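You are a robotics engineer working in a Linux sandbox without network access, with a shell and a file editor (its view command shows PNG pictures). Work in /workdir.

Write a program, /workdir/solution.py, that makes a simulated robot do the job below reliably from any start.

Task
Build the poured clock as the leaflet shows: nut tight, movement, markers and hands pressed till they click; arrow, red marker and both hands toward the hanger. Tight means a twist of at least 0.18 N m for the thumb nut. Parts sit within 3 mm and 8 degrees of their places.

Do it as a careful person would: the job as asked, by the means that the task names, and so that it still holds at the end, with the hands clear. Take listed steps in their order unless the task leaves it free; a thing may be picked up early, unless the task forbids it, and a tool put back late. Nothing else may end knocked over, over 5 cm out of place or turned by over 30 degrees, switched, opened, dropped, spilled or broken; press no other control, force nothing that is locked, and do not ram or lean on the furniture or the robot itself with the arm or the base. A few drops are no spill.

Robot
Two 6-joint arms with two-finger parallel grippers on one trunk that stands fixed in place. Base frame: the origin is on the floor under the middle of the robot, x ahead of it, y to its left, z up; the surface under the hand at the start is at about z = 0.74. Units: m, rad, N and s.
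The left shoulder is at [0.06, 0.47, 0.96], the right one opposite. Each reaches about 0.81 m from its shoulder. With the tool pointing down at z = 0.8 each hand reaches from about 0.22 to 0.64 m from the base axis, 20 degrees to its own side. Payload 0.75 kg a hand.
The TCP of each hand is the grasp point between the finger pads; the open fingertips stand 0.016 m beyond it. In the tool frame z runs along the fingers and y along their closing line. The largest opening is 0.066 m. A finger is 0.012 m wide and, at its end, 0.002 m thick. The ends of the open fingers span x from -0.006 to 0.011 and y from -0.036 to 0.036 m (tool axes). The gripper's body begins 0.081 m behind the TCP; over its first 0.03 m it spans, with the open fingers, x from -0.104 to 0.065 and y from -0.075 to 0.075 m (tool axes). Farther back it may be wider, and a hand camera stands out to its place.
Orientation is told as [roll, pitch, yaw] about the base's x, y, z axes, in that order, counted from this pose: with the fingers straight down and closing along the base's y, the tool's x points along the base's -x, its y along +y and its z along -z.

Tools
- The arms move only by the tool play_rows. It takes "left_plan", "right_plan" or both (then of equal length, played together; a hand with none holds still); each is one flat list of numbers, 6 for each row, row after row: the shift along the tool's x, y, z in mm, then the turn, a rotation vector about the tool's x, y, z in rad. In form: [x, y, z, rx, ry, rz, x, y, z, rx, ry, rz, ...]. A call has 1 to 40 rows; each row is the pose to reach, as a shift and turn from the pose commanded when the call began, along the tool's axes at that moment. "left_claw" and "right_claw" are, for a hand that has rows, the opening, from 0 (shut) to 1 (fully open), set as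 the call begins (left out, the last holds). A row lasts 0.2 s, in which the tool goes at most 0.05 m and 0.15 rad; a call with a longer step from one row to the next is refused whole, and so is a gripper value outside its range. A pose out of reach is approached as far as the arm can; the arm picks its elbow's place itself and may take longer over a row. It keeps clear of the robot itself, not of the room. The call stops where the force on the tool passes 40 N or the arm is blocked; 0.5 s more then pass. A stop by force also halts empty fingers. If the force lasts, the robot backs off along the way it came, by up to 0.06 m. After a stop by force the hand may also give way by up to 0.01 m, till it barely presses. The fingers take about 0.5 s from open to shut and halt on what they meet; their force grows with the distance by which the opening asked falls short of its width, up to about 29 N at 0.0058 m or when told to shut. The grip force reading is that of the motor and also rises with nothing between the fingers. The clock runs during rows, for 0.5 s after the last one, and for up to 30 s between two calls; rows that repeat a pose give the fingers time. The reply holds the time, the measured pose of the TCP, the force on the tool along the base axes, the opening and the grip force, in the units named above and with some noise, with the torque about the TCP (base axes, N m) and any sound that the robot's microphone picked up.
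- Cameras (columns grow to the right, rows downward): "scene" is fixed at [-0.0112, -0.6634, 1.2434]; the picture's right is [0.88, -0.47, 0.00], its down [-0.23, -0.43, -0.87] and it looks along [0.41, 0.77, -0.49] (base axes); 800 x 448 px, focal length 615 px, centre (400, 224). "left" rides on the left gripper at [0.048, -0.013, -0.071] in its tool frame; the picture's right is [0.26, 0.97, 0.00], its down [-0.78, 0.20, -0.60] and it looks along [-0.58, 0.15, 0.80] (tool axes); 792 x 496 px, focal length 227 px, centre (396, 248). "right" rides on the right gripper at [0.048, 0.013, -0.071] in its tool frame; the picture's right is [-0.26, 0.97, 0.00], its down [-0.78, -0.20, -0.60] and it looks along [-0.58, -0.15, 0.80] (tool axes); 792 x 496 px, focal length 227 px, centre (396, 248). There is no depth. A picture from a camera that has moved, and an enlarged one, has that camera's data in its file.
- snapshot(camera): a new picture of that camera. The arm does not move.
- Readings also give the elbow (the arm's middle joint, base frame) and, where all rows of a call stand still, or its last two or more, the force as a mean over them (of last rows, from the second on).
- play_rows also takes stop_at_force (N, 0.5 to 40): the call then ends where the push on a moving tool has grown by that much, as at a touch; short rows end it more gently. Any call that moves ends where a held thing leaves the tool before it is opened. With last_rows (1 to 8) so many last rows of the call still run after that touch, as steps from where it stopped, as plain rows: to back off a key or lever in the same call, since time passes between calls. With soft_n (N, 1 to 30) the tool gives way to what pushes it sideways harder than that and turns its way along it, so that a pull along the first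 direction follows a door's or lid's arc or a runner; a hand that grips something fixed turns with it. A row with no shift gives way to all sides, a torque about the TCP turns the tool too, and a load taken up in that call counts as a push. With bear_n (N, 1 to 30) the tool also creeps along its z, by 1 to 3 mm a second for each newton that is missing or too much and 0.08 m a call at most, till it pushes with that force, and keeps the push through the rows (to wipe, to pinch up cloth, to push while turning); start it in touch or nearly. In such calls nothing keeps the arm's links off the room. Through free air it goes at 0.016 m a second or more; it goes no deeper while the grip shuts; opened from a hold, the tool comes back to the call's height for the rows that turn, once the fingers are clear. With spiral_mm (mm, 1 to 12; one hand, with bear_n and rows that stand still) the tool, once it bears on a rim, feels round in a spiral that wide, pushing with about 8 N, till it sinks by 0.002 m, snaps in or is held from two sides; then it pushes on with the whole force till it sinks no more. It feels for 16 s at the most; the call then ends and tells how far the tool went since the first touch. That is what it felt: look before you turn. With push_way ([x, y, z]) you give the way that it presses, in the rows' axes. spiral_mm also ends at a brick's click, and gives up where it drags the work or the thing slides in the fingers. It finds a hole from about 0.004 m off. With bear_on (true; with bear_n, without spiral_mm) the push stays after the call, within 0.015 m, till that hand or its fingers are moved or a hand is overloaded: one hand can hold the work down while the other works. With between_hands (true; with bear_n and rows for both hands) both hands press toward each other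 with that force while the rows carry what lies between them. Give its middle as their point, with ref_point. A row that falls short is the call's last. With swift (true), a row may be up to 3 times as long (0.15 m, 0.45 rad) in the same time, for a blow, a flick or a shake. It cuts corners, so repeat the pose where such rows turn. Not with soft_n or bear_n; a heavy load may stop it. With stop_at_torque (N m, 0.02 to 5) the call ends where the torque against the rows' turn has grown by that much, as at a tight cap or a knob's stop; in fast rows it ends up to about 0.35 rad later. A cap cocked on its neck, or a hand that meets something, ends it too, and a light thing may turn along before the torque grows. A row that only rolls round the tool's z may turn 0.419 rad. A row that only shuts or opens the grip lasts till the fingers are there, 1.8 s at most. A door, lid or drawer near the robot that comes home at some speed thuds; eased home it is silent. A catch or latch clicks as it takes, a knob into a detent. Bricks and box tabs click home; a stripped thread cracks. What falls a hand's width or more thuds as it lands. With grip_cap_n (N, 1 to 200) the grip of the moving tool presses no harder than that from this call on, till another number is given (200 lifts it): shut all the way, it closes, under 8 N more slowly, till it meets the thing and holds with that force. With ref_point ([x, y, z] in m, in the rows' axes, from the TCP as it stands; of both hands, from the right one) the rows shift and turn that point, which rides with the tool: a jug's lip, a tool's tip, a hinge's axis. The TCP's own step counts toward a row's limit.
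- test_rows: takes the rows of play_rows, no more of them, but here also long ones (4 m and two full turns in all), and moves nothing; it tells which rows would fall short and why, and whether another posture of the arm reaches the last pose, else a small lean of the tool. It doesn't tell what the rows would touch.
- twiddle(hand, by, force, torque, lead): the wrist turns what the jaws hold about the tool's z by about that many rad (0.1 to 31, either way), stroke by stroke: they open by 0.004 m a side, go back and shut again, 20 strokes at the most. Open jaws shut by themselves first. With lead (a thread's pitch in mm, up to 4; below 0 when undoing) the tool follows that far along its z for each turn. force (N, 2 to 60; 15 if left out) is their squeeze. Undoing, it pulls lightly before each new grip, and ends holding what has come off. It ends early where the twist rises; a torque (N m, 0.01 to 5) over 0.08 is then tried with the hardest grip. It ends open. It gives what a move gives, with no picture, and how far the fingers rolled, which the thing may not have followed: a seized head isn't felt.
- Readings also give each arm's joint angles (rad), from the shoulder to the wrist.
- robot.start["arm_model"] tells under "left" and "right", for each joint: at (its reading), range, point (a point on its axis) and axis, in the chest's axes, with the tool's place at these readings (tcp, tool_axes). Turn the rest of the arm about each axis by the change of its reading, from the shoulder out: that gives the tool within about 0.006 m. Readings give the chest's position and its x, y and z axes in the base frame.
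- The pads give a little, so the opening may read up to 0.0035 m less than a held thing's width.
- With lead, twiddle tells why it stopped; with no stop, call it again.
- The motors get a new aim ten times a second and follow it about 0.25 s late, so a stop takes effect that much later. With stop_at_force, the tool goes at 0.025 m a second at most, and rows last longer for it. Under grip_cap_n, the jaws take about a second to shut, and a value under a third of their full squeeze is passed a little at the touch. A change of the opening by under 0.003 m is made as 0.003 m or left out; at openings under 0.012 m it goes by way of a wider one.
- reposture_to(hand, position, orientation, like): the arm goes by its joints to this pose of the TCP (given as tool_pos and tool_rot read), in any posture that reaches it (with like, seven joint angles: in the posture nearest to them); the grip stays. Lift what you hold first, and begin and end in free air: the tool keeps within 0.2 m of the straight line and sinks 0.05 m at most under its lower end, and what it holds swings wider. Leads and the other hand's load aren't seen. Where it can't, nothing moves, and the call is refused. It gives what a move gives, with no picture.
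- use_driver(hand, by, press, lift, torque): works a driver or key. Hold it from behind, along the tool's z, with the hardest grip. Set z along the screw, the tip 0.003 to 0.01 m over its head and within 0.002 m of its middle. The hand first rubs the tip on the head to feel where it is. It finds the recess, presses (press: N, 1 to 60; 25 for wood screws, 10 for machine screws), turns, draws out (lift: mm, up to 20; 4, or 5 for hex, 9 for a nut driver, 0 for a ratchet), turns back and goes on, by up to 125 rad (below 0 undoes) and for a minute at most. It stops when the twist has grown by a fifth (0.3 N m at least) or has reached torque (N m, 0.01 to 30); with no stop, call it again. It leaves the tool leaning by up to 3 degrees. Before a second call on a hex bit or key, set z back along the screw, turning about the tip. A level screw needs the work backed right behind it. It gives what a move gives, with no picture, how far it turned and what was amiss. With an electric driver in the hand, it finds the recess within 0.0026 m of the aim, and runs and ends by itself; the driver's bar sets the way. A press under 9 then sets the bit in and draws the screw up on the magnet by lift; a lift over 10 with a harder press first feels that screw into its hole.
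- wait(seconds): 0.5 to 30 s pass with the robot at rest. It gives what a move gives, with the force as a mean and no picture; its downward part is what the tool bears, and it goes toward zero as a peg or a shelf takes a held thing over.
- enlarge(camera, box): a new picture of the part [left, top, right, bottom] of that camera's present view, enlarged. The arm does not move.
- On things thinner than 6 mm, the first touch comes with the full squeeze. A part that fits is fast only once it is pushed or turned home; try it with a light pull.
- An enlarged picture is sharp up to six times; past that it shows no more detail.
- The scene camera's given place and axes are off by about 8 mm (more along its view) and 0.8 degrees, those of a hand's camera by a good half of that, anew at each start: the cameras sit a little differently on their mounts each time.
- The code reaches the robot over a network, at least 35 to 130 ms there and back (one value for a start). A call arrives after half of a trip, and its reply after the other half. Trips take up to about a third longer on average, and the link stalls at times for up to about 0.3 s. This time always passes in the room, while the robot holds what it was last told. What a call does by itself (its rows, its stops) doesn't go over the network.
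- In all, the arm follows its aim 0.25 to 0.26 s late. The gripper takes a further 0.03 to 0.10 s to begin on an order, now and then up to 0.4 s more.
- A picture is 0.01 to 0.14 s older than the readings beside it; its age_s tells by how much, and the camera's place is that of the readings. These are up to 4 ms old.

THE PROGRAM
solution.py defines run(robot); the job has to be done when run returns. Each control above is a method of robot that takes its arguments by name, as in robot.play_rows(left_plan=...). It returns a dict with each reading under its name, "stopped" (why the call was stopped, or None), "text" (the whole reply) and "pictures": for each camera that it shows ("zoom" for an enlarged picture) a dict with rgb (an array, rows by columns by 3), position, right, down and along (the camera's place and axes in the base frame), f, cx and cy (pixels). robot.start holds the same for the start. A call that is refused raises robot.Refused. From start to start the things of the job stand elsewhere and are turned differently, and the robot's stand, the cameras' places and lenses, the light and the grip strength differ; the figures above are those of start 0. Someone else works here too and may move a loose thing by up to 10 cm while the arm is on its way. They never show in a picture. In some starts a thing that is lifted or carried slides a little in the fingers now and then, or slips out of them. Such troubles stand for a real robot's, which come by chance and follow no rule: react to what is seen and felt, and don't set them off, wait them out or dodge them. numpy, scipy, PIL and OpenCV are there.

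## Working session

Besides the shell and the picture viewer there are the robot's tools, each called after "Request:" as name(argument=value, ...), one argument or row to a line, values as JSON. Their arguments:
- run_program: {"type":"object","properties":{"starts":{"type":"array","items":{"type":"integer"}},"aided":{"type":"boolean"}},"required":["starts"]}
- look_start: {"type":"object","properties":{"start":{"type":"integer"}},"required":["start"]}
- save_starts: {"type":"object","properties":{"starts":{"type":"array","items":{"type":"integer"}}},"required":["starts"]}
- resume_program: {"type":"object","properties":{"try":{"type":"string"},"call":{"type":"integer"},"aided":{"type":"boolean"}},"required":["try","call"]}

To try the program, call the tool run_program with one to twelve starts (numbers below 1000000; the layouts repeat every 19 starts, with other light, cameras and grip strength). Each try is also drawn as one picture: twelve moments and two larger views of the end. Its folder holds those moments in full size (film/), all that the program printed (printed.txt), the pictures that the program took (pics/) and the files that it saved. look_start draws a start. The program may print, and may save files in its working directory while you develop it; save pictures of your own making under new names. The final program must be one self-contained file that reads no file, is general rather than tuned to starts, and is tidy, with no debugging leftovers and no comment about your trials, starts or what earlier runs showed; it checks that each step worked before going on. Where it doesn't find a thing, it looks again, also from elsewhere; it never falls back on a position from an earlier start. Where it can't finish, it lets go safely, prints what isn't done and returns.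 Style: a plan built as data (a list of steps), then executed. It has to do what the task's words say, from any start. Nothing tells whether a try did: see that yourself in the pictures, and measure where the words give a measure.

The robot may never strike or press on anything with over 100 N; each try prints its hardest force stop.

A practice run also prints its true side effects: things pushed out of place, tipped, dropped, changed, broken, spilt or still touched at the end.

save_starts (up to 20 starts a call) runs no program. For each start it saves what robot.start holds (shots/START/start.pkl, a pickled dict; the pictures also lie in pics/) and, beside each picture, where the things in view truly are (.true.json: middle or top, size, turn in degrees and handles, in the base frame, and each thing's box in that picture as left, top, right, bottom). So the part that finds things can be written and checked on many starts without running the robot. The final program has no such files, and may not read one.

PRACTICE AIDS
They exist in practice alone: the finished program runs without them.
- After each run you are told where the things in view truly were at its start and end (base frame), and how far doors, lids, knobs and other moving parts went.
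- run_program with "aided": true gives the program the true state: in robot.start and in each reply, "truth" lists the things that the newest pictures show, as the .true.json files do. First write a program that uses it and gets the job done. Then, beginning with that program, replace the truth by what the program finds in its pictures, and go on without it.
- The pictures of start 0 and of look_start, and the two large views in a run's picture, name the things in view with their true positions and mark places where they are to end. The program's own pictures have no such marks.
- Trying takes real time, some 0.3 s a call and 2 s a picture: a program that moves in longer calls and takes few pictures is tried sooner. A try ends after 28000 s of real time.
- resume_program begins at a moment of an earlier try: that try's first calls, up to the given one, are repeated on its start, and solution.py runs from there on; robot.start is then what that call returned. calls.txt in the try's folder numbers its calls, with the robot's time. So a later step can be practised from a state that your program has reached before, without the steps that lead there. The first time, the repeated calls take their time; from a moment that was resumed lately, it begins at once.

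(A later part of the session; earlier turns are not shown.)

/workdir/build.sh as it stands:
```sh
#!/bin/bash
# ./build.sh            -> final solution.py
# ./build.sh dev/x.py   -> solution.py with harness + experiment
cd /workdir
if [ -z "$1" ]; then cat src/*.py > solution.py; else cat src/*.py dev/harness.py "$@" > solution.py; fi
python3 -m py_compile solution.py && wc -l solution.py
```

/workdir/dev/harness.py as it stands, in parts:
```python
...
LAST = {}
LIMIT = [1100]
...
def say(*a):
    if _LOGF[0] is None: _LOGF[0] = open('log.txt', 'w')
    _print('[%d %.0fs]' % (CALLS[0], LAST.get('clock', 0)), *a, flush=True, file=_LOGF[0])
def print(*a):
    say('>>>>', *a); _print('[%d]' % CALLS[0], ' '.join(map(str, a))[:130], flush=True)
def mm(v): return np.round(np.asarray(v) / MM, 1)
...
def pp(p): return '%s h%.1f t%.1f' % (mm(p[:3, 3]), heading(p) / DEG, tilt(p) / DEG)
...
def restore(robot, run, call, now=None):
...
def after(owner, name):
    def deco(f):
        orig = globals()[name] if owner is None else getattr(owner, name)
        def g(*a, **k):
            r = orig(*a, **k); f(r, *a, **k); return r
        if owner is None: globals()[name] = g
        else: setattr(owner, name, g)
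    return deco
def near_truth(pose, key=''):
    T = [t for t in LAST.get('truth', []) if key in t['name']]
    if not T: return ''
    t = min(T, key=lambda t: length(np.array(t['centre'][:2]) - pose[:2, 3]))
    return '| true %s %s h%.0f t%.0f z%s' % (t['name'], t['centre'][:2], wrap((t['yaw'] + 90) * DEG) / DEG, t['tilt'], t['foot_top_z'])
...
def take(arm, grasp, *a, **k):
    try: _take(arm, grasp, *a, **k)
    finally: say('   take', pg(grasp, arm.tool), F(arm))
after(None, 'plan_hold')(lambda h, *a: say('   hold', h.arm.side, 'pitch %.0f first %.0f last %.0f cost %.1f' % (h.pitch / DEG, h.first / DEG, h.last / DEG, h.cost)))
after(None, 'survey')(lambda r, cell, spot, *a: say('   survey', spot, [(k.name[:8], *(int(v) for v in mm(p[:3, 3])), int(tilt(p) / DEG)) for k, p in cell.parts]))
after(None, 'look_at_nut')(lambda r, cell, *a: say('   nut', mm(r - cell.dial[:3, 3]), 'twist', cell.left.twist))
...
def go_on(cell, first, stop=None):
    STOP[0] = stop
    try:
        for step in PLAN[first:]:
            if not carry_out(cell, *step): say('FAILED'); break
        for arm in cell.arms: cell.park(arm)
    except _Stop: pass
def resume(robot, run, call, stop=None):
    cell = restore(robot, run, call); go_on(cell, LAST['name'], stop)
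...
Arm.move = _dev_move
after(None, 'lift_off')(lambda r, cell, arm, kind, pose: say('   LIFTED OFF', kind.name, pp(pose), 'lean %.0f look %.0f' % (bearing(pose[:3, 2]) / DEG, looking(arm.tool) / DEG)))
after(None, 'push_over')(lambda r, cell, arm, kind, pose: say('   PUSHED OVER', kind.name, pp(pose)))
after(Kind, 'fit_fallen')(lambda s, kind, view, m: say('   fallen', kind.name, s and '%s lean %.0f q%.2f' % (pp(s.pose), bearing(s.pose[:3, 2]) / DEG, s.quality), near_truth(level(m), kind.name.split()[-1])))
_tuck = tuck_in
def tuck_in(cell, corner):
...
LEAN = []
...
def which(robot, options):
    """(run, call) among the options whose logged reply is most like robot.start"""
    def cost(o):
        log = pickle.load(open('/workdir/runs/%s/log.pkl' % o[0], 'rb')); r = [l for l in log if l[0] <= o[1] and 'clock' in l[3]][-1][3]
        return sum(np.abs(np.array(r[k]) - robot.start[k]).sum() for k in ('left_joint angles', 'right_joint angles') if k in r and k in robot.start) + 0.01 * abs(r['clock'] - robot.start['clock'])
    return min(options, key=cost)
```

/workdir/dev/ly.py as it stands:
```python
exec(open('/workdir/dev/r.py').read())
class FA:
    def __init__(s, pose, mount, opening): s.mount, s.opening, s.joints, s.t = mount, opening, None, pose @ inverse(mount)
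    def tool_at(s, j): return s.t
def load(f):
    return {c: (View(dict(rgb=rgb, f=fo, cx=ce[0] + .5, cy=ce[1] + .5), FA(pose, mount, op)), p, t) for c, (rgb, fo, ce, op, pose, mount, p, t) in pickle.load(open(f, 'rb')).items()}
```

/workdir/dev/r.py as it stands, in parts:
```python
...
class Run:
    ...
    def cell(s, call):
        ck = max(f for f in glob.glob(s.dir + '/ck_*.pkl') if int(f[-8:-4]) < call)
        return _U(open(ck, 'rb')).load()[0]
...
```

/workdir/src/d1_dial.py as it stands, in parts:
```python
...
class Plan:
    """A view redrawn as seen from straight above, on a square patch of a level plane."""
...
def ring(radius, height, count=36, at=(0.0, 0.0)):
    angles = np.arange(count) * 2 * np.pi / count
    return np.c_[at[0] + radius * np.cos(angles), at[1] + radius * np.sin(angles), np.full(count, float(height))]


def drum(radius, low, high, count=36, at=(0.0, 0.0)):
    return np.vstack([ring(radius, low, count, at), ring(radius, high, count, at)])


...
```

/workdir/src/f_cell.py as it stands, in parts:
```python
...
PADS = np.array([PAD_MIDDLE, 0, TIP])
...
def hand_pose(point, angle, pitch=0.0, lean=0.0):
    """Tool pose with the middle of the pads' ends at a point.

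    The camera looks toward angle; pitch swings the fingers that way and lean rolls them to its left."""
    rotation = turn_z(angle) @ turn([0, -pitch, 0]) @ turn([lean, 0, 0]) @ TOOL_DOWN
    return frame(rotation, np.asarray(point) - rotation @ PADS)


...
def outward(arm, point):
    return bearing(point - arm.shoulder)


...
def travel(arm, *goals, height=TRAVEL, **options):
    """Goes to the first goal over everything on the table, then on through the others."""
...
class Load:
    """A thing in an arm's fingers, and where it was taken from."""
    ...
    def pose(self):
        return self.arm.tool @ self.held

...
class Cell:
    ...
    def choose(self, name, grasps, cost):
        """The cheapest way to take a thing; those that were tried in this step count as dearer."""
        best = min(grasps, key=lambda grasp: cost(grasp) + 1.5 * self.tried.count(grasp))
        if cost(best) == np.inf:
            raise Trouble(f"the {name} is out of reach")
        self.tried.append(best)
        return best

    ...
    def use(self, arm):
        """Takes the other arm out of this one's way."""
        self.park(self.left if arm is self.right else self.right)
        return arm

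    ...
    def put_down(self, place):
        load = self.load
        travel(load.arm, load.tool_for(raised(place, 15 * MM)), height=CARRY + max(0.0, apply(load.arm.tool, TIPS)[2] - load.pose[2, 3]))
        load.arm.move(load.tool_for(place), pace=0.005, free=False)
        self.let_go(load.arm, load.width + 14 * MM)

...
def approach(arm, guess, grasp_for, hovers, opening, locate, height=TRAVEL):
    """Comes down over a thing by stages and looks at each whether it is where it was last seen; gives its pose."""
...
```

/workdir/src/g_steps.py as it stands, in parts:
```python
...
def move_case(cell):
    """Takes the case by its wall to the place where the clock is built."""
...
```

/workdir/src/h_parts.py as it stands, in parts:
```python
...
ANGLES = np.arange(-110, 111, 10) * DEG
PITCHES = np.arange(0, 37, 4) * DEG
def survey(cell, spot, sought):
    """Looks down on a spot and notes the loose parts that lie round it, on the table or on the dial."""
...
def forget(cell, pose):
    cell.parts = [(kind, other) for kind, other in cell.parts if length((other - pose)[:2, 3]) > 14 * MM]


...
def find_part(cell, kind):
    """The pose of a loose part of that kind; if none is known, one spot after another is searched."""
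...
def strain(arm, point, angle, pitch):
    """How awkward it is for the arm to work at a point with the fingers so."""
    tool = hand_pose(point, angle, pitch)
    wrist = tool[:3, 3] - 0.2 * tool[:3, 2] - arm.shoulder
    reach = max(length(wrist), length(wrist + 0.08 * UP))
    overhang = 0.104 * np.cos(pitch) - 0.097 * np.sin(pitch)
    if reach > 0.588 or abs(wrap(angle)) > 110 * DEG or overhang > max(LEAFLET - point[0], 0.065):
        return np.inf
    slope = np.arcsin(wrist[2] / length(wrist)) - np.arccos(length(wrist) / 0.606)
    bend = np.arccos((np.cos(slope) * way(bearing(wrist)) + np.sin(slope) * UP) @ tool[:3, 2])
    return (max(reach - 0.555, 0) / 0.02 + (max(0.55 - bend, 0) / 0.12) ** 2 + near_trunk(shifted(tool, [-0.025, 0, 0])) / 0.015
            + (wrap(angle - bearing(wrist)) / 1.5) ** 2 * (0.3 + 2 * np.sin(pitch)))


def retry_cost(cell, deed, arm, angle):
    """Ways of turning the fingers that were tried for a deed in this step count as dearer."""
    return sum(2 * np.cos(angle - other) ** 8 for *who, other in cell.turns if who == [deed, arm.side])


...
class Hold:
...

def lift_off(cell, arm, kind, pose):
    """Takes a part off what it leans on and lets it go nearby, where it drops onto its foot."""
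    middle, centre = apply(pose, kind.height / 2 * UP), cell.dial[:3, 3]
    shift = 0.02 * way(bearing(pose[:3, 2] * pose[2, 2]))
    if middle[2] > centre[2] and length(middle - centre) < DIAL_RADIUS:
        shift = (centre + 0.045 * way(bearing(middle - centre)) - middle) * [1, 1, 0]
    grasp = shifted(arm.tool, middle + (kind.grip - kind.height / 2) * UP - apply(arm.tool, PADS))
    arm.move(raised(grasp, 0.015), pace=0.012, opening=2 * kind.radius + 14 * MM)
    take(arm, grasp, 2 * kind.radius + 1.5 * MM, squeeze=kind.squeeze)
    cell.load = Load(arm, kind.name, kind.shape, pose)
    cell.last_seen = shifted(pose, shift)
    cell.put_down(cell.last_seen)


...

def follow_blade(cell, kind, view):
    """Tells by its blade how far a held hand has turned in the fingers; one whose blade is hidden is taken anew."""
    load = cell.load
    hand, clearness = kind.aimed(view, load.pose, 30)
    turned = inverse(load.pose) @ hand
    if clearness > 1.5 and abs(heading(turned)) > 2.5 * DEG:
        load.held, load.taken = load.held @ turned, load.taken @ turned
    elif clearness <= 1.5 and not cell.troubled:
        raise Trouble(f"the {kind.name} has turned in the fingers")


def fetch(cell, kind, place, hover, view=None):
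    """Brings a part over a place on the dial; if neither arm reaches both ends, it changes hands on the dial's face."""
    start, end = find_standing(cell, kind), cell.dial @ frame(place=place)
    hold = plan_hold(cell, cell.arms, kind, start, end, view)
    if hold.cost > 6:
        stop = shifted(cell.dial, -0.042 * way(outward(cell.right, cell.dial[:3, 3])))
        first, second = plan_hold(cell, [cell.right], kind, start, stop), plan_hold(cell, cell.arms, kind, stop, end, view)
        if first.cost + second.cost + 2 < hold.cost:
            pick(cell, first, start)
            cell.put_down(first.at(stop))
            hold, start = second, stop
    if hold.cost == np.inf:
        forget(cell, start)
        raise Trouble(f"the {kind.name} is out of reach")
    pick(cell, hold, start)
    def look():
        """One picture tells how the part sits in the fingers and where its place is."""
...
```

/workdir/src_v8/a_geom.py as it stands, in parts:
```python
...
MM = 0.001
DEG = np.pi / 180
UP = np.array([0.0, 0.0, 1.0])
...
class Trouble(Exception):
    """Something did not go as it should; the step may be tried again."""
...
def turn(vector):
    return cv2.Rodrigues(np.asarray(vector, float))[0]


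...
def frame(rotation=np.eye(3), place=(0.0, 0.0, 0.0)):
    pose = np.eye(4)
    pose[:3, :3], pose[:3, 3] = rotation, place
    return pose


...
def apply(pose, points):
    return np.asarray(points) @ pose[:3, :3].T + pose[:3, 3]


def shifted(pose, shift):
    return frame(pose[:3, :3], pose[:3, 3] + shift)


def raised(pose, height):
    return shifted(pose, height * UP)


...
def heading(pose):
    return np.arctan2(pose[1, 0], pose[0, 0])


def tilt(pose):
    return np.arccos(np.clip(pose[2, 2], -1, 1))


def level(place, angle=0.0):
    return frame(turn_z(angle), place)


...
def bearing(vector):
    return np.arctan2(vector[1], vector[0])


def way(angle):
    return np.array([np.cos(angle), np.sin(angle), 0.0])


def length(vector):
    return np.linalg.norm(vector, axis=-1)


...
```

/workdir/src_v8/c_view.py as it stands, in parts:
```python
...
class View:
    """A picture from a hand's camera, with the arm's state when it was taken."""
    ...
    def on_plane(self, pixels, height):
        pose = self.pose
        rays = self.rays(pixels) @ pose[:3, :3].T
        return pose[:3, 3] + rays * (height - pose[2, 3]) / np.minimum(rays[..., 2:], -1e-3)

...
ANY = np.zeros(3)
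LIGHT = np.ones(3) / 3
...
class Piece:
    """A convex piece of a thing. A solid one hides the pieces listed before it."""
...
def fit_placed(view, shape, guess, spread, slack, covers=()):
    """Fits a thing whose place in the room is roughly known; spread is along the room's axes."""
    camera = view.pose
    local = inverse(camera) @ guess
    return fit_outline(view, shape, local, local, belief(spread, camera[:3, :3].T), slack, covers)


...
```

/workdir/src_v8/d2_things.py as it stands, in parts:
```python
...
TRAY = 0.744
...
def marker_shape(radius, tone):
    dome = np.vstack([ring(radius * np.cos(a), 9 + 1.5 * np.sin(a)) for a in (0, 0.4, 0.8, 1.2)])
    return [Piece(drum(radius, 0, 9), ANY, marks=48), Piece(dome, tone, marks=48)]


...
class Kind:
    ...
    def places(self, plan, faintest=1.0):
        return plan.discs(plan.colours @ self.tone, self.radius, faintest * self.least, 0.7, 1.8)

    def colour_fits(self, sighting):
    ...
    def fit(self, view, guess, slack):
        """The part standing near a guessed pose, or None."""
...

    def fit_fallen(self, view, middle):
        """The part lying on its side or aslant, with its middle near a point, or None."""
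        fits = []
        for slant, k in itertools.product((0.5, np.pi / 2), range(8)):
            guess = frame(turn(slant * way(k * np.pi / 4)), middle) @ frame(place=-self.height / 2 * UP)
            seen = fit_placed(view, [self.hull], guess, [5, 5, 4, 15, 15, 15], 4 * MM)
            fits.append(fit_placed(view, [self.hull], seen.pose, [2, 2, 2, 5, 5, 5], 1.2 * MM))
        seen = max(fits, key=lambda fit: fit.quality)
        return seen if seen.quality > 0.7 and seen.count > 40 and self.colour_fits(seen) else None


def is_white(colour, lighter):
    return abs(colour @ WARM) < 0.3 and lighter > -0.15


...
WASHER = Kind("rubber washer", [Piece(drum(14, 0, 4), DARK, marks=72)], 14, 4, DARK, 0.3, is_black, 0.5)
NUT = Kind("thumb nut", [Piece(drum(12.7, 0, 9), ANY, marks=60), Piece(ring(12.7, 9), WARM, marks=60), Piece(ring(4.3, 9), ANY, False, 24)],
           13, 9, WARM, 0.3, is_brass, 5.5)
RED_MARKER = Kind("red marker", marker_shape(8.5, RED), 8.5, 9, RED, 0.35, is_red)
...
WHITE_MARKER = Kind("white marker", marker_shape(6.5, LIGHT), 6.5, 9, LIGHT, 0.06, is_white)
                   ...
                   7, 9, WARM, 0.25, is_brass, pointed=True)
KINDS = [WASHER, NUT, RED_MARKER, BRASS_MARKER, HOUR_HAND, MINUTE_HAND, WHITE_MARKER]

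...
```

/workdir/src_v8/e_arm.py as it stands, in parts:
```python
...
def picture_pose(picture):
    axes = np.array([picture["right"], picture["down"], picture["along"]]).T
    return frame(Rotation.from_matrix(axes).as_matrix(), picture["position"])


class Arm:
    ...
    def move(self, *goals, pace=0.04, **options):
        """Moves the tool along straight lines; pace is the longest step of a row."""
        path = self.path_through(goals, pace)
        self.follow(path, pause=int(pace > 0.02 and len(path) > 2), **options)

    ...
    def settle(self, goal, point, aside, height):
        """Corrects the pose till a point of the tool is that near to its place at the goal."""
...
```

```bash
cd /workdir && cat > dev/t.py <<'EOF'
exec(open('/workdir/dev/ly.py').read())
V = load('dev/lying.pkl')
def hull(r, h, sag, rr, tone=ANY):
    return Piece(np.vstack([drum(r, 0, h)] + [ring(rr * r * np.cos(a), h + sag * np.sin(a)) for a in (0.3, 0.6, 0.9, 1.2, 1.45)]), tone, marks=80)
H = [hull(6.5, 9, 2.4, .9)]; T = [hull(6.5, 9, 2.4, .9, LIGHT)]
def guess(p, slant, a): return frame(turn(slant * DEG * way(a)), p) @ frame(place=-5 * MM * UP)
for c, (v, p, t) in V.items():
    rows = []
    first = [fit_placed(v, T, guess(p, 90, k * np.pi / 3), [5, 5, 2, 10, 10, 15], 5 * MM) for k in range(3)]
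    p = apply(max(first, key=lambda f: f.quality).pose, 5 * MM * UP)
    for slant, n in ((0, 1), (30, 8), (90, 10), (180, 1)):
        fits = []
        for k in range(n):
            s = fit_placed(v, H, guess(p, slant, k * 2 * np.pi / n), [3, 3, 3, 1, 1, 15], 2 * MM); fits.append(fit_placed(v, H, s.pose, [2, 2, 2, .5, .5, 5], 1.0 * MM))
        fits.sort(key=lambda f: -f.quality); s = fits[0]
        other = [f for f in fits if f.pose[:3, 2] @ s.pose[:3, 2] < 0.7][:1]
        rows.append('%.2f t%3.0f l%4.0f%s' % (s.quality, tilt(s.pose) / DEG, bearing(s.pose[:3, 2]) / DEG, ' (%.2f l%4.0f) z%.1f' % (other[0].quality, bearing(other[0].pose[:3, 2]) / DEG, apply(s.pose, 5 * MM * UP)[2] / MM) if other and slant == 90 else ''))
    print(c, ' | '.join(rows), 'look %.0f' % (bearing(v.pose[:3, 3] - p) / DEG))
EOF
time python3 dev/t.py
```

```text
355 0.31 t  0 l-141 | 0.50 t 30 l 112 | 0.94 t 89 l 176 (0.59 l -87) z779.6 | 0.31 t180 l-156 look 149
369 0.36 t  0 l -57 | 0.51 t 30 l -92 | 0.99 t 87 l 178 (0.53 l -89) z779.8 | 0.36 t180 l  68 look 88
378 0.28 t  0 l-139 | 0.51 t 30 l 122 | 0.99 t 88 l 174 (0.59 l -99) z779.3 | 0.36 t180 l 101 look -162
449 0.30 t  0 l 101 | 0.51 t 30 l-120 | 0.90 t 88 l -97 (0.57 l  84) z779.0 | 0.34 t180 l -89 look 137
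458 0.35 t  0 l -66 | 0.54 t 30 l -26 | 0.91 t 87 l -97 (0.61 l  84) z780.2 | 0.39 t179 l 107 look -163
467 0.36 t  0 l -24 | 0.69 t 30 l-105 | 0.90 t 89 l -97 (0.65 l  83) z778.8 | 0.38 t179 l 169 look 89
476 0.60 t  0 l 131 | 0.65 t 30 l  94 | 0.99 t 90 l-100 (0.85 l  80) z779.7 | 0.55 t180 l -47 look -112
493 0.28 t  0 l-160 | 0.56 t 30 l  97 | 0.96 t 87 l -97 (0.69 l  84) z780.1 | 0.31 t180 l -99 look -131
503 0.41 t  0 l  66 | 0.45 t 30 l 168 | 0.94 t 93 l -94 (0.56 l  84) z780.0 | 0.30 t180 l-140 look 168
511 0.15 t  0 l 162 | 0.34 t 30 l 143 | 0.47 t 90 l  32 (0.39 l-154) z777.3 | 0.17 t180 l 167 look -109
580 0.24 t  0 l-123 | 0.61 t 30 l -67 | 0.80 t 89 l -49 (0.66 l 131) z779.3 | 0.31 t180 l  43 look 152
590 0.40 t  1 l 130 | 0.46 t 30 l -82 | 0.97 t 91 l -48 (0.53 l  48) z779.6 | 0.36 t180 l -70 look -150
599 0.25 t  0 l   4 | 0.47 t 30 l -39 | 0.84 t 88 l -50 (0.70 l 130) z779.5 | 0.33 t180 l   9 look 101
612 0.55 t  0 l  45 | 0.64 t 30 l  45 | 0.95 t 87 l -47 (0.57 l 136) z779.3 | 0.56 t180 l 151 look -131
629 0.41 t  0 l -19 | 0.51 t 30 l  43 | 0.96 t 87 l -41 (0.62 l 140) z780.4 | 0.39 t179 l -30 look -122
638 0.33 t  0 l 179 | 0.54 t 30 l -58 | 1.00 t 88 l -41 (0.65 l 140) z778.5 | 0.33 t180 l -60 look -180
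647 0.36 t  0 l  59 | 0.57 t 30 l-159 | 0.94 t 88 l -41 (0.61 l 139) z779.0 | 0.35 t180 l-127 look 121
655 0.33 t  0 l -63 | 0.55 t 30 l-102 | 0.94 t 87 l -42 (0.70 l 142) z779.0 | 0.47 t180 l 102 look -101
672 0.39 t  0 l  99 | 0.50 t 30 l 102 | 0.47 t 90 l -24 (0.46 l  29) z780.3 | 0.38 t180 l -72 look -159
685 0.47 t  1 l 175 | 0.60 t 30 l  32 | 0.96 t 87 l -38 (0.61 l  57) z779.4 | 0.44 t180 l  41 look -112
698 0.38 t  0 l-106 | 0.64 t 30 l -45 | 0.78 t 89 l -38 (0.68 l 143) z778.6 | 0.36 t179 l  82 look 163
710 0.35 t  0 l 100 | 0.50 t 30 l -63 | 0.96 t 88 l -38 (0.65 l 143) z778.5 | 0.42 t180 l -48 look -161
735 0.36 t  0 l-128 | 0.75 t 30 l -68 | 0.96 t 90 l -28 (0.89 l 152) z779.0 | 0.34 t180 l  21 look 179
742 0.45 t  0 l-172 | 0.51 t 30 l  46 | 0.99 t 87 l -46 (0.62 l 136) z779.7 | 0.33 t180 l  11 look -133
751 0.31 t  0 l  14 | 0.59 t 30 l -38 | 0.90 t 88 l -46 (0.64 l 134) z779.2 | 0.34 t180 l -97 look 110
759 0.49 t  0 l -92 | 0.81 t 30 l-178 | 0.91 t 88 l -45 (0.85 l 135) z779.2 | 0.42 t180 l 101 look -82
real	0m14.150s
user	0m13.923s
sys	0m0.155s
```

```bash
cd /workdir && cat > dev/t.py <<'EOF'
exec(open('/workdir/dev/ly.py').read())
V = load('dev/lying.pkl')
def hull(r, h, sag, rr, tone=ANY):
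    return Piece(np.vstack([drum(r, 0, h)] + [ring(rr * r * np.cos(a), h + sag * np.sin(a)) for a in (0.3, 0.7, 1.1, 1.45)]), tone, marks=80)
H = [hull(6.5, 9, 2.4, .9)]
for c, (v, p, t) in V.items():
    fits = []
    for (slant, give), k in itertools.product(((0.5, 8), (np.pi / 2, 1)), range(10)):
        g = frame(turn(slant * way(k * np.pi / 5)), p) @ frame(place=-5 * MM * UP)
        s = fit_placed(v, H, g, [5, 5, 3, give, give, 15], 4 * MM); fits.append(fit_placed(v, H, s.pose, [2, 2, 2, give / 2, give / 2, 5], 1.2 * MM))
    fits.sort(key=lambda f: -f.quality); s = fits[0]
    o = [f for f in fits if f.pose[:3, 2] @ s.pose[:3, 2] < 0.7][0]
    print(c, *['%.2f t%3.0f l%4.0f z%.1f |' % (f.quality, tilt(f.pose) / DEG, bearing(f.pose[:3, 2]) / DEG, apply(f.pose, 5 * MM * UP)[2] / MM) for f in (s, o)])
EOF
time python3 dev/t.py
```

```text
355 0.99 t 88 l 176 z779.8 | 0.75 t 46 l   7 z778.7 |
369 0.94 t 87 l 178 z779.9 | 0.54 t 90 l -89 z777.0 |
378 0.97 t 88 l 174 z779.4 | 0.71 t 45 l -16 z778.4 |
449 0.93 t 88 l -97 z779.0 | 0.56 t 90 l  84 z779.3 |
458 0.91 t 87 l -97 z780.2 | 0.61 t 20 l -32 z778.3 |
467 0.91 t 89 l -98 z778.8 | 0.68 t 33 l -97 z777.4 |
476 0.85 t 91 l  80 z779.4 | 0.85 t 89 l-100 z779.6 |
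493 0.95 t 87 l -97 z780.3 | 0.71 t 90 l  84 z779.2 |
503 0.93 t 93 l -94 z779.9 | 0.62 t 90 l  84 z779.6 |
511 0.30 t 90 l  24 z777.3 | 0.26 t 35 l 154 z777.3 |
580 0.80 t 88 l -49 z779.3 | 0.68 t 34 l -64 z781.0 |
590 0.96 t 91 l -48 z779.6 | 0.54 t 90 l 131 z779.6 |
599 0.95 t 88 l -50 z779.4 | 0.70 t 90 l 130 z779.7 |
612 0.96 t 87 l -47 z779.3 | 0.60 t 90 l  50 z773.5 |
629 0.95 t 87 l -41 z780.4 | 0.64 t 91 l 140 z779.8 |
638 0.97 t 87 l -41 z778.5 | 0.68 t 89 l 140 z779.0 |
647 0.94 t 87 l -41 z779.1 | 0.61 t 90 l 139 z779.5 |
655 0.57 t 29 l-113 z779.4 | 0.56 t 91 l -26 z777.6 |
672 0.49 t 26 l  90 z780.1 | 0.45 t 90 l  55 z779.2 |
685 0.94 t 87 l -38 z779.5 | 0.61 t 22 l  30 z779.2 |
698 0.84 t 88 l -38 z778.6 | 0.72 t 90 l 143 z779.7 |
710 0.96 t 88 l -38 z778.5 | 0.65 t 41 l -55 z780.8 |
735 0.50 t 33 l  -7 z777.3 | 0.46 t 90 l-128 z776.0 |
742 0.96 t 87 l -46 z779.7 | 0.60 t 91 l 136 z779.0 |
751 0.96 t 88 l -46 z779.2 | 0.66 t 90 l 134 z779.4 |
759 0.84 t 30 l-176 z778.4 | 0.84 t 89 l -45 z779.2 |
real	0m13.404s
user	0m13.353s
sys	0m0.163s
```

```bash
cd /workdir && python3 - <<'EOF'
def sub(path, a, b):
    s = open(path).read(); assert s.count(a) == 1, (path, s.count(a), a[:60]); open(path, 'w').write(s.replace(a, b))
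sub('src/d2_things.py', '''    dome = np.vstack([ring(radius * np.cos(a), 9 + 1.5 * np.sin(a)) for a in (0, 0.4, 0.8, 1.2)])''',
 '''    dome = np.vstack([ring(radius, 9), *(ring(0.9 * radius * np.cos(a), 9 + 2.4 * np.sin(a)) for a in (0.3, 0.7, 1.1, 1.45))])''')
s = open('src/d2_things.py').read()
a, b = s.index('    def fit_fallen(self'), s.index('def is_white(')
s = s[:a] + '''    def fit_fallen(self, view, middle, margin=0.0):
        """The part lying on its side or aslant near a point, or None; other ways to lie must fit worse by a margin."""
        fits = []
        for (slant, give), k in itertools.product(((0.5, 8), (np.pi / 2, 1)), range(10)):
            guess = frame(turn(slant * way(k * np.pi / 5)), middle) @ frame(place=-self.height / 2 * UP)
            seen = fit_placed(view, [self.hull], guess, [5, 5, 3, give, give, 15], 4 * MM)
            fits.append(fit_placed(view, [self.hull], seen.pose, [2, 2, 2, give / 2, give / 2, 5], 1.2 * MM))
        seen = max(fits, key=lambda fit: fit.quality)
        clear = all(fit.quality <= seen.quality - margin for fit in fits if fit.pose[:3, 2] @ seen.pose[:3, 2] < 0.6)
        return seen if clear and seen.quality > 0.7 and seen.count > 40 and self.colour_fits(seen) else None


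''' + s[b:]
open('src/d2_things.py', 'w').write(s)

s = open('src/h_parts.py').read()
a, b = s.index('def lift_off('), s.index('def follow_blade(')
s = s[:a] + '''def resting_place(cell):
    """A clear place on the dial's face that both arms reach."""
    return shifted(cell.dial, -0.042 * way(outward(cell.right, cell.dial[:3, 3])))


def turn_up(cell, kind, pose):
    """Takes a marker across its axis, swings it up and lets it drop onto its foot; tells whether the arms can do so."""
    middle, stop, swing = apply(pose, kind.height / 2 * UP), resting_place(cell)[:3, 3], min(tilt(pose), 56 * DEG)

    def grasp_for(pose):
        return hand_pose(apply(pose, kind.height / 2 * UP), first, pitch) @ frame(place=2.5 * MM * UP)

    def locate(guess):
        seen = fit_placed(arm.look(guess[:3, 3], 0.04), [kind.hull], guess, [3, 3, 2, 1, 1, 2], 3 * MM)
        return seen.pose if seen.quality > 0.6 else guess

    options = []
    for arm, sense, pitch, last in itertools.product(cell.arms, (1, -1), np.arange(-24, 41, 4) * DEG, ANGLES):
        first, end = bearing(sense * pose[:3, 2]), pitch + sense * swing
        if -25 * DEG < end < 41 * DEG:
            cost = strain(arm, middle, first, pitch) + strain(arm, stop, last, end) + 2 * (pitch ** 2 + end ** 2)
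            options.append((cost + retry_cost(cell, "swing", arm, first), arm, first, pitch, hand_pose(stop, last, end)))
    cost, arm, first, pitch, release = min(options, key=lambda option: option[0])
    if cost > 6:
        return False
    cell.turns.append(("swing", arm.side, first))
    pose = approach(cell.use(arm), pose, grasp_for, [0.022], 2 * kind.radius + 12 * MM, locate)
    take(arm, grasp_for(pose), 2 * kind.radius)
    cell.load = Load(arm, kind.name, kind.shape, pose)
    cell.last_seen = place = release @ cell.load.held
    cell.put_down(raised(place, stop[2] - apply(place, kind.hull.corners)[:, 2].min()))
    return True


def push_over(cell, arm, kind, pose):
    """Pushes a part that lies on its side over onto its foot, or one that lies aslant off what it leans on."""
    middle, axis = apply(pose, kind.height / 2 * UP), pose[:3, 2]
    push = way(bearing(axis if axis[2] > 0.4 else -axis))
    if kind in RINGS and axis[2] <= 0.4:
        clear = way(bearing(middle - cell.dial[:3, 3])) - way(outward(arm, middle))
        push *= np.copysign(1, push @ clear) * cell.choose(kind.name, [1, -1], lambda sense: -sense / 2)
    corners = apply(pose, kind.hull.corners)
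    behind, top = ((middle - corners) @ push).max() + 10 * MM, corners[:, 2].max() - max(0.3 * kind.radius, 3.5 * MM)
    start = shifted(arm.tool, [*(middle - behind * push)[:2], top] - apply(arm.tool, PADS))
    arm.move(raised(start, 0.02), start, pace=0.01, opening=0)
    arm.settle(start, PADS, 2 * MM, 1 * MM)
    arm.move(shifted(start, (behind + 4 * MM) * push), pace=0.003, free=False)
    arm.move(raised(arm.tool, 0.03), pace=0.02)
    cell.last_seen = level(middle + kind.radius * push)


def stand_up(cell, kind, pose):
    """Looks closely at a part that does not stand on its foot, from another side if need be, and sets it right."""
    def effort(arm, angle, pitch):
        return strain(arm, middle, angle, pitch) + (pitch / (15 * DEG)) ** 2 + retry_cost(cell, "look", arm, angle)

    middle, cell.last_seen = apply(pose, kind.height / 2 * UP), None
    forget(cell, pose)
    for _ in range(3):
        arm, angle, pitch = min(itertools.product(cell.arms, ANGLES, PITCHES), key=lambda option: effort(*option))
        if effort(arm, angle, pitch) == np.inf:
            raise Trouble(f"the {kind.name} is out of reach")
        cell.turns.append(("look", arm.side, angle))
        travel(cell.use(arm), hand_pose(middle + 0.04 * UP, angle, pitch), opening=0.05)
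        view = arm.look(middle, 0.04)
        for place in [*kind.places(Plan(view, middle, 0.035, 1.25 * MM), 0.5)[:2], middle]:
            seen = kind.fit_fallen(view, place, 0.0 if kind in RINGS else 0.08)
            if seen:
                cell.last_seen, cell.doubts = seen.pose, []
                if kind in RINGS or not turn_up(cell, kind, seen.pose):
                    push_over(cell, arm, kind, seen.pose)
                return
    cell.doubts = []


def find_standing(cell, kind):
    """The pose of a loose part that stands on its foot; the search begins where the last one was lost.

    A part that seemed to stand when seen from afar, but not from near, counts as aslant."""
    for _ in range(4):
        if cell.last_seen is not None:
            spot = np.array([*cell.last_seen[:2, 3], TRAY])
            cell.spots = [other for other in cell.spots if length(other - spot) > 0.03] + [spot]
            survey(cell, spot, kind)
        pose = find_part(cell, kind)
        if kind.pointed or not tilt(pose) and all(length((pose - doubt)[:2, 3]) > 6 * MM for doubt in cell.doubts):
            return pose
        stand_up(cell, kind, pose)
    raise Trouble(f"the {kind.name} has fallen over")


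''' + s[b:]
open('src/h_parts.py', 'w').write(s)
sub('src/h_parts.py', "        stop = shifted(cell.dial, -0.042 * way(outward(cell.right, cell.dial[:3, 3])))\n", "        stop = resting_place(cell)\n")
sub('src/h_parts.py', "(0.3 + 2 * np.sin(pitch)))", "(0.3 + 2 * abs(np.sin(pitch))))")
sub('src/d2_things.py', "KINDS = [WASHER, NUT, RED_MARKER,", "RINGS = [WASHER, NUT]\nKINDS = [*RINGS, RED_MARKER,")
s = open('dev/harness.py').read()
a, b = s.index("after(None, 'lift_off')"), s.index("_tuck = tuck_in")
s = s[:a] + """after(None, 'turn_up')(lambda r, cell, kind, pose: say('   TURNED UP', r, kind.name, pp(pose), 'lean %.0f' % (bearing(pose[:3, 2]) / DEG)))
after(None, 'push_over')(lambda r, cell, arm, kind, pose: say('   PUSHED OVER', kind.name, pp(pose)))
after(Kind, 'fit_fallen')(lambda s, kind, view, m, *a: (s or a) and say('   fallen' if not a else '   NEAR', kind.name, s and '%s lean %.0f q%.2f' % (pp(s.pose), bearing(s.pose[:3, 2]) / DEG, s.quality), near_truth(level(m), kind.name.split()[-1])))
after(Cell, 'put_down')(lambda r, cell, place: say('   put down', pp(place)))
""" + s[b:]
s = s.replace("""[(k.name[:8], *(int(v) for v in mm(p[:3, 3])), int(tilt(p) / DEG)) for k, p in cell.parts]""", """' '.join('%s(%d,%d,%d%s)' % (k.name[:2], *mm(p[:3, 3]), ' t%d' % (tilt(p) / DEG) if tilt(p) else '') for k, p in cell.parts)""")
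open('dev/harness.py', 'w').write(s)
EOF
cat > dev/x.py <<'EOF'
def experiment(robot):
    LIMIT[0] = 1100
    run, call = which(robot, [('042_start52', 225), ('042_start53', 327), ('042_start54', 320)])
    k = int(run[-2:])
    LEAN.extend([([4.0, 3.0, 3.5, 2.6][i % 4], 37 * k + 100 * i) for i in range(12)])
    resume(robot, run, call, stop={52: 13, 53: 17, 54: 17}[k])
EOF
./build.sh dev/x.py
```

```text
2512 solution.py
```

Request:
resume_program(
  try="042_start53",
  call=327,
  aided=true,
)

```text
start 53: the program ran to its end; ended at 949 s after 268 calls; force stops 0; side effects: none; picture: runs/049_start53/film.png
truly, at the start (base frame, m): clock case middle [0.399, 0.116, 0.753], turned 25.0 degrees; poured dial middle [0.459, 0.39, 0.792], turned -86.0 degrees; rubber washer middle [0.449, -0.083, 0.754], turned 91.0 degrees; clock movement middle [0.301, 0.379, 0.771], turned -86.0 degrees; thumb nut middle [0.505, -0.111, 0.748], turned -165.0 degrees; twelve marker middle [0.297, -0.188, 0.75], turned 91.0 degrees; hour marker middle [0.348, -0.238, 0.75], turned 91.0 degrees; hour marker middle [0.294, -0.084, 0.75], turned 91.0 degrees; quarter marker middle [0.345, -0.134, 0.75], turned 91.0 degrees; hour marker middle [0.397, -0.185, 0.75], turned 91.0 degrees; hour marker middle [0.298, -0.24, 0.75], turned 91.0 degrees; quarter marker middle [0.394, -0.081, 0.75], turned 91.0 degrees; hour marker middle [0.295, -0.136, 0.75], turned 91.0 degrees; hour marker middle [0.347, -0.186, 0.75], turned 91.0 degrees; quarter marker middle [0.398, -0.237, 0.75], turned 91.0 degrees; hour marker middle [0.344, -0.082, 0.75], turned 91.0 degrees
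truly, at the end (base frame, m): clock case middle [0.346, 0.076, 0.753], turned -66.0 degrees; poured dial middle [0.324, 0.066, 0.77], turned -66.0 degrees; rubber washer middle [0.324, 0.067, 0.774], turned 89.0 degrees; clock movement middle [0.32, 0.064, 0.775], turned -66.0 degrees; thumb nut middle [0.325, 0.066, 0.78], turned 130.0 degrees; twelve marker middle [0.396, 0.098, 0.778], turned 52.0 degrees; hour marker middle [0.348, -0.238, 0.75], turned 91.0 degrees; hour marker middle [0.261, 0.113, 0.778], turned 72.0 degrees; quarter marker middle [0.253, 0.035, 0.778], turned 111.0 degrees; hour marker middle [0.397, -0.185, 0.75], turned 91.0 degrees; hour marker middle [0.298, -0.24, 0.75], turned 91.0 degrees; quarter marker middle [0.293, 0.138, 0.778], turned 74.0 degrees; hour marker middle [0.37, 0.129, 0.778], turned 147.0 degrees; hour marker middle [0.347, -0.186, 0.75], turned 91.0 degrees; quarter marker middle [0.356, -0.005, 0.778], turned 92.0 degrees; hour marker middle [0.333, 0.144, 0.778], turned -179.0 degrees
[343] press on the white marker at 10: the white marker is not in its place
[406] press on the white marker at 8: the white marker is no longer where it was
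[472] press on the white marker at 11: the white marker is not in its place
[546] press on the white marker at 7: the white marker is not in its place
[595] end; sim 949 real 686 s
```

Request:
resume_program(
  try="042_start52",
  call=225,
  aided=true,
)

```text
start 52: the program ran to its end; ended at 766 s after 244 calls; force stops 0; side effects: none; picture: runs/050_start52/film.png
truly, at the start (base frame, m): clock case middle [0.437, 0.128, 0.753], turned -14.0 degrees; poured dial middle [0.507, 0.392, 0.792], turned -101.0 degrees; rubber washer middle [0.499, -0.067, 0.754], turned 88.0 degrees; clock movement middle [0.352, 0.421, 0.771], turned -101.0 degrees; thumb nut middle [0.583, -0.077, 0.748], turned -41.0 degrees; twelve marker middle [0.341, -0.162, 0.75], turned 88.0 degrees; hour marker middle [0.389, -0.216, 0.75], turned 88.0 degrees; hour marker middle [0.344, -0.058, 0.75], turned 88.0 degrees; quarter marker middle [0.392, -0.112, 0.75], turned 88.0 degrees; hour marker middle [0.441, -0.166, 0.75], turned 88.0 degrees; hour marker middle [0.339, -0.214, 0.75], turned 88.0 degrees; quarter marker middle [0.444, -0.062, 0.75], turned 88.0 degrees; hour marker middle [0.342, -0.11, 0.75], turned 88.0 degrees; hour marker middle [0.391, -0.164, 0.75], turned 88.0 degrees; quarter marker middle [0.439, -0.218, 0.75], turned 88.0 degrees; hour marker middle [0.394, -0.06, 0.75], turned 88.0 degrees
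truly, at the end (base frame, m): clock case middle [0.356, 0.104, 0.753], turned -64.0 degrees; poured dial middle [0.335, 0.094, 0.77], turned -65.0 degrees; rubber washer middle [0.335, 0.095, 0.774], turned 83.0 degrees; clock movement middle [0.33, 0.092, 0.775], turned -64.0 degrees; thumb nut middle [0.335, 0.094, 0.78], turned -54.0 degrees; twelve marker middle [0.406, 0.127, 0.778], turned 95.0 degrees; hour marker middle [0.389, -0.216, 0.75], turned 88.0 degrees; hour marker middle [0.344, -0.059, 0.75], turned 88.0 degrees; quarter marker middle [0.264, 0.06, 0.778], turned 98.0 degrees; hour marker middle [0.44, -0.166, 0.75], turned 88.0 degrees; hour marker middle [0.339, -0.215, 0.75], turned 88.0 degrees; quarter marker middle [0.302, 0.164, 0.778], turned 77.0 degrees; hour marker middle [0.342, -0.111, 0.75], turned 88.0 degrees; hour marker middle [0.391, -0.164, 0.75], turned 88.0 degrees; quarter marker middle [0.368, 0.023, 0.778], turned 88.0 degrees; hour marker middle [0.394, -0.06, 0.75], turned 88.0 degrees
[247] press on the red marker: the red marker is not in its place
[320] press on the brass marker at 9: the brass marker is not in its place
[396] press on the brass marker at 6: the brass marker is not in its place
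[469] end; sim 766 real 651 s
```

```bash
cd /workdir && for r in 049_start53 050_start52; do grep -E 'STEP|INJECT|>>>>|NEAR|TURNED|PUSHED|put down|take|PECK|fallen|!!' runs/$r/log.txt | cut -c1-190 | sed -E 's/ z\[.*//; s/F\[[^]]*\]//'; done
```

```text
[327 0s] ==== STEP 13 press on the white marker at 10
[334 468s]    take [-0.7  1.8 -0.7] mm [ 0.4  0.  -0.1] deg  w12.0
[338 474s]    INJECTED LEAN 4.0 1961
[343 479s] >>>> press on the white marker at 10: the white marker is not in its place
[352 494s]    fallen white marker [339.  157.3 761. ] h-11.6 t89.6 lean -102 q0.71 | true hour marker [0.323, 0.146] h-178 t86
[352 494s]    fallen white marker [337.  144.4 781.7] h-95.7 t89.4 lean 173 q0.96 | true hour marker [0.323, 0.146] h-178 t86
[355 516s]    NEAR white marker [335.9 146.4 780.1] h76.1 t87.8 lean 173 q1.00 | true hour marker [0.323, 0.146] h-178 t86
[360 522s]    take [0.1 1.  0.1] mm [0.2 0.  0.2] deg  w12.0
[364 532s]    put down [316.9  29.3 774.9] h31.1 t31.3
[364 532s]    TURNED UP True white marker [335.9 146.4 780.1] h76.1 t87.8 lean 173
[367 538s]    fallen white marker [323.6  34.  752.6] h-8.2 t16.8 lean -111 q0.95 | true hour marker [0.311, 0.03] h-109 t0
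[379 568s]    take [-0.6 -0.4  0.8] mm [-0.1  0.2 -0.1] deg  w12.0
[392 580s]     PECK white marker True
[403 591s]    !! play_rows snap None
[404 592s] ==== STEP 14 press on the white marker at 8
[406 594s] >>>> press on the white marker at 8: the white marker is no longer where it was
[415 609s]    fallen white marker [350.5 163.4 751.9] h8.7 t29.0 lean -136 q0.82 | true hour marker [0.334, 0.145] h-89 t0
[415 609s]    fallen white marker [355.7  57.4 783. ] h60.1 t89.9 lean -29 q0.71 | true twelve marker [0.396, 0.098] h142 t0
[418 630s]    NEAR white marker None | true quarter marker [0.355, -0.005] h-179 t0
[418 630s]    NEAR white marker None | true twelve marker [0.396, 0.098] h142 t0
[418 630s]    NEAR white marker None | true twelve marker [0.396, 0.098] h142 t0
[420 635s]    NEAR white marker None | true twelve marker [0.396, 0.098] h142 t0
[420 635s]    NEAR white marker None | true twelve marker [0.396, 0.098] h142 t0
[420 635s]    NEAR white marker None | true twelve marker [0.396, 0.098] h142 t0
[422 641s]    NEAR white marker None | true quarter marker [0.355, -0.005] h-179 t0
[422 641s]    NEAR white marker None | true twelve marker [0.396, 0.098] h142 t0
[422 641s]    NEAR white marker None | true twelve marker [0.396, 0.098] h142 t0
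[429 654s]    take [-0.   0.4 -0.1] mm [-0.1  0.2  0.2] deg  w12.0
[436 662s]     PECK white marker True
[446 677s]    !! play_rows snap None
[447 678s] ==== STEP 15 press on the white marker at 11
[457 689s]    take [ 0.1 -1.5  2. ] mm [-0.2 -0.2  0. ] deg  w11.8
[467 701s]    INJECTED LEAN 3.0 2061
[472 706s] >>>> press on the white marker at 11: the white marker is not in its place
[481 720s]    fallen white marker [350.2 161.5 747.3] h12.0 t31.2 lean -135 q1.00 | true hour marker [0.333, 0.144] h-89 t0
[481 720s]    fallen white marker [394.4 131.7 754.8] h100.0 t89.9 lean -170 q0.82 | true hour marker [0.372, 0.119] h-87 t88
[481 720s]    fallen white marker [379.6 124.2 779.2] h3.7 t89.8 lean -86 q0.93 | true hour marker [0.372, 0.119] h-87 t88
[484 742s]    NEAR white marker [379.2 125.7 778.8] h3.9 t88.9 lean -85 q0.90 | true hour marker [0.372, 0.119] h-87 t88
[492 751s]    take [ 0.3 -0.4 -0.7] mm [-0.1  0.2 -0.1] deg  w11.8
[496 760s]    put down [314.4  34.2 775.2] h-41.8 t31.7
[496 760s]    TURNED UP True white marker [379.2 125.7 778.8] h3.9 t88.9 lean -85
[499 767s]    fallen white marker [320.1  38.7 753.6] h-6.4 t18.6 lean -109 q1.00 | true hour marker [0.307, 0.032] h-124 t0
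[499 767s]    fallen white marker [351.1 163.5 751. ] h-10.9 t34.3 lean -102 q0.75 | true hour marker [0.333, 0.144] h-89 t0
[499 767s]    fallen white marker [270.8 129.4 748.6] h-6.1 t27.5 lean -75 q0.97 | true hour marker [0.261, 0.112] h162 t0
[506 793s]    take [-0.4 -0.1 -0. ] mm [ 0.1  0.2 -0.1] deg  w12.0
[516 802s]     PECK white marker True
[527 813s]    !! play_rows snap None
[528 814s] ==== STEP 16 press on the white marker at 7
[534 823s]    take [-1.2  0.3  0.6] mm [-0.   0.1 -0. ] deg  w11.8
[540 830s]    INJECTED LEAN 3.5 2161
[546 840s] >>>> press on the white marker at 7: the white marker is not in its place
[555 854s]    fallen white marker [272.9  80.7 751.1] h5.7 t39.5 lean 101 q0.75 | true hour marker [0.261, 0.112] h162 t0
[555 854s]    fallen white marker [260.4  77.9 780. ] h96.6 t89.7 lean 8 q0.91 | true hour marker [0.261, 0.112] h162 t0
[558 876s]    NEAR white marker None | true hour marker [0.261, 0.112] h162 t0
[558 876s]    NEAR white marker None | true hour marker [0.261, 0.112] h162 t0
[558 876s]    NEAR white marker [260.2  77.  778.4] h-74.6 t87.9 lean 9 q0.85 | true hour marker [0.261, 0.112] h162 t0
[564 886s]    take [-0.3 -0.2  2.6] mm [-0.1  0.2 -0.3] deg  w11.8
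[568 896s]    put down [313.9  30.8 774.7] h-120.8 t30.9
[568 896s]    TURNED UP True white marker [260.2  77.  778.4] h-74.6 t87.9 lean 9
[571 903s]    fallen white marker [317.8  34.4 752.8] h-7.4 t16.6 lean -110 q0.94 | true quarter marker [0.356, -0.005] h-178 t0
[571 903s]    fallen white marker [270.9 124.7 752.5] h2.3 t23.1 lean -115 q0.96 | true hour marker [0.261, 0.112] h162 t0
[578 929s]    take [-1.5  1.1  0.3] mm [ 0.2  0.1 -0.1] deg  w11.8
[585 936s]     PECK white marker True
[594 948s]    !! play_rows snap None
[595 949s] >>>> end; sim 949 real 686 s
[225 0s] ==== STEP 9 press on the red marker
[234 350s]    take [0.  1.6 0.7] mm [ 0.3 -0.1 -0.2] deg  w16.0
[241 358s]    INJECTED LEAN 4.0 1924
[247 368s] >>>> press on the red marker: the red marker is not in its place
[256 382s]    fallen red marker [400.  124.8 776.7] h14.3 t33.6 lean 116 q0.96 | true twelve marker [0.403, 0.133] h136 t31
[259 403s]    NEAR red marker [401.2 122.4 774.6] h16.4 t31.6 lean 116 q0.99 | true twelve marker [0.403, 0.133] h136 t31
[265 410s]    take [ 1.9 -2.   1.4] mm [-0.  -0.3  0.2] deg  w15.6
[269 416s]    put down [310.8  49.  770.5] h49.3 t0.8
[269 416s]    TURNED UP True red marker [401.2 122.4 774.6] h16.4 t31.6 lean 116
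[272 423s]    fallen red marker [314.7  49.6 757.5] h-3.3 t17.4 lean 55 q0.89 | true twelve marker [0.315, 0.056] h-174 t0
[279 449s]    take [-0.8  1.   1.5] mm [-0.1 -0.1 -0. ] deg  w15.6
[287 457s]     PECK red marker True
[298 468s]    !! play_rows snap None
[299 469s] ==== STEP 10 press on the brass marker at 9
[306 481s]    take [-0.7  0.7  0.3] mm [ 0.1 -0.1  0.3] deg  w16.0
[314 489s]    INJECTED LEAN 3.0 2024
[320 499s] >>>> press on the brass marker at 9: the brass marker is not in its place
[329 514s]    fallen brass marker [298.  167.4 752.3] h-12.3 t35.3 lean -120 q0.95 | true quarter marker [0.297, 0.163] h174 t37
[329 514s]    fallen brass marker [291.6 157.7 776.2] h4.4 t29.5 lean -82 q0.82 | true quarter marker [0.297, 0.163] h174 t37
[333 537s]    NEAR brass marker [298.1 158.5 775.4] h-8.9 t37.2 lean -167 q0.99 | true quarter marker [0.297, 0.163] h174 t37
[339 546s]    take [-0.5 -0.1  1.3] mm [-0.4  0.3  0.3] deg  w15.6
[343 553s]    put down [314.2  49.5 769.7] h-27.7 t0.4
[343 553s]    TURNED UP True brass marker [298.1 158.5 775.4] h-8.9 t37.2 lean -167
[346 559s]    fallen brass marker [323.2  48.2 753.2] h3.6 t22.1 lean 178 q0.91 | true quarter marker [0.319, 0.053] h147 t0
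[354 586s]    take [-0.3 -0.  -0.6] mm [0.2 0.3 0.1] deg  w16.0
[362 595s]     PECK brass marker False
[366 598s]     PECK brass marker True
[375 608s]    !! play_rows snap None
[376 609s] ==== STEP 11 press on the brass marker at 6
[383 619s]    take [ 0.3 -0.9  0.3] mm [-0.4  0.2 -0. ] deg  w16.0
[391 628s]    INJECTED LEAN 3.5 2124
[396 633s] >>>> press on the brass marker at 6: the brass marker is not in its place
[406 651s]    fallen brass marker [264.2  51.2 773.1] h-4.8 t35.4 lean -38 q0.95 | true quarter marker [0.269, 0.057] h-153 t36
[410 674s]    NEAR brass marker [262.5  54.3 774.1] h13.7 t35.6 lean -38 q0.97 | true quarter marker [0.269, 0.057] h-153 t36
[415 681s]    take [0.7 0.5 1. ] mm [ 0.2 -0.4  0.3] deg  w15.6
[419 687s]    put down [312.6  50.  770. ] h-14.1 t1.0
[419 687s]    TURNED UP True brass marker [262.5  54.3 774.1] h13.7 t35.6 lean -38
[422 693s]    fallen brass marker [300.4 169.4 750.5] h-8.4 t33.8 lean 55 q0.72 | true quarter marker [0.302, 0.165] h167 t0
[429 719s]    take [-0.8  0.8 -0. ] mm [ 0.5  0.1 -0. ] deg  w16.0
[433 723s]     PECK brass marker True
[442 733s]    !! play_rows snap None
[443 734s] ==== STEP 12 press on the brass marker at 3
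[452 747s]    take [1.4 0.1 1.6] mm [-0.3 -0.3  0. ] deg  w15.6
[458 754s]    INJECTED LEAN 2.6 2224
[468 765s]    !! play_rows snap None
[469 766s] >>>> end; sim 766 real 651 s
```

```bash
cd /workdir && grep -E '^\[(367|404|406) ' runs/049_start53/log.txt | grep -v fallen | cut -c1-400; cat > dev/t.py <<'EOF'
exec(open('/workdir/dev/ly.py').read())
P = '/workdir/runs/047_start72/pics/'
for n in (529, 535, 542, 548, 556, 562):
    j = json.load(open(P + '%d_zoom.json' % n)); j['rgb'] = np.array(Image.open(P + '%d_zoom.png' % n).convert('RGB'))
    pose = picture_pose(j); v = View(j, FA(pose, frame(place=[0.048, 0, -0.071]) , 0.066)); v.shows = lambda p, **k: np.ones(len(p), bool)
    mid = v.on_plane(v.size / 2, 0.779)
    pl = WHITE_MARKER.places(Plan(v, mid, 0.035, 1.25 * MM), 0.5)[:2]
    print(n, [(lambda s: s and '%s lean %.0f q%.2f' % (pp(s.pose), bearing(s.pose[:3, 2]) / DEG, s.quality))(WHITE_MARKER.fit_fallen(v, p, 0.08)) for p in pl])
EOF
python3 dev/t.py
cat > dev/x.py <<'EOF'
def experiment(robot):
    LIMIT[0] = 600
    run, call = which(robot, [('042_start52', 58), ('042_start53', 68), ('042_start54', 36)])
    cell = restore(robot, run, call); k = int(run[-2:]); first = LAST['name']; LAST['cell'] = cell
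    work, case = cell.work, cell.case
    dx, dy, a = {52: (-0.05, 0.0, 45), 53: (0.03, 0.08, -70), 54: (0.06, 0.04, 100)}[k]
    cell.work = level(work[:3, 3] + [dx, dy, 0], heading(work) + a * DEG); move_case(cell); say('INJECTED SHIFT', pp(cell.case))
    cell.work, cell.case = work, case; cell.tried = []
    go_on(cell, first, 5)
EOF
./build.sh dev/x.py
```

```text
[367 538s]    survey [0.3169 0.0293 0.744 ] mi(466,-223,743) wh(400,-185,744) wh(301,-238,744) wh(351,-237,744) wh(350,-185,745) wh(400,-131,746) ho(464,-156,747) wh(300,-82,744) wh(301,-133,745) wh(318,30,774) wh(333,24,774)
[367 538s]    hold left pitch 0 first -10 last 10 cost 0.3
[404 592s] ==== STEP 14 press on the white marker at 8
[404 592s]    hold left pitch 0 first 10 last 60 cost 0.8
[406 594s] >>>> press on the white marker at 8: the white marker is no longer where it was
529 ['[400.4  75.8 780. ] h-4.2 t36.0 lean -121 q1.00', None]
535 ['[405.6  78.1 780. ] h-16.6 t36.0 lean -123 q0.96', None]
542 [None, '[405.7  78.  779.8] h-3.6 t36.0 lean -122 q1.00']
548 ['[405.1  78.4 780.4] h-5.8 t36.3 lean -122 q0.97', None]
556 [None, '[403.1  72.4 774.7] h-1.3 t30.8 lean -159 q0.89']
562 ['[405.2  78.5 780.2] h-17.1 t36.2 lean -122 q0.99', None]
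2515 solution.py
```

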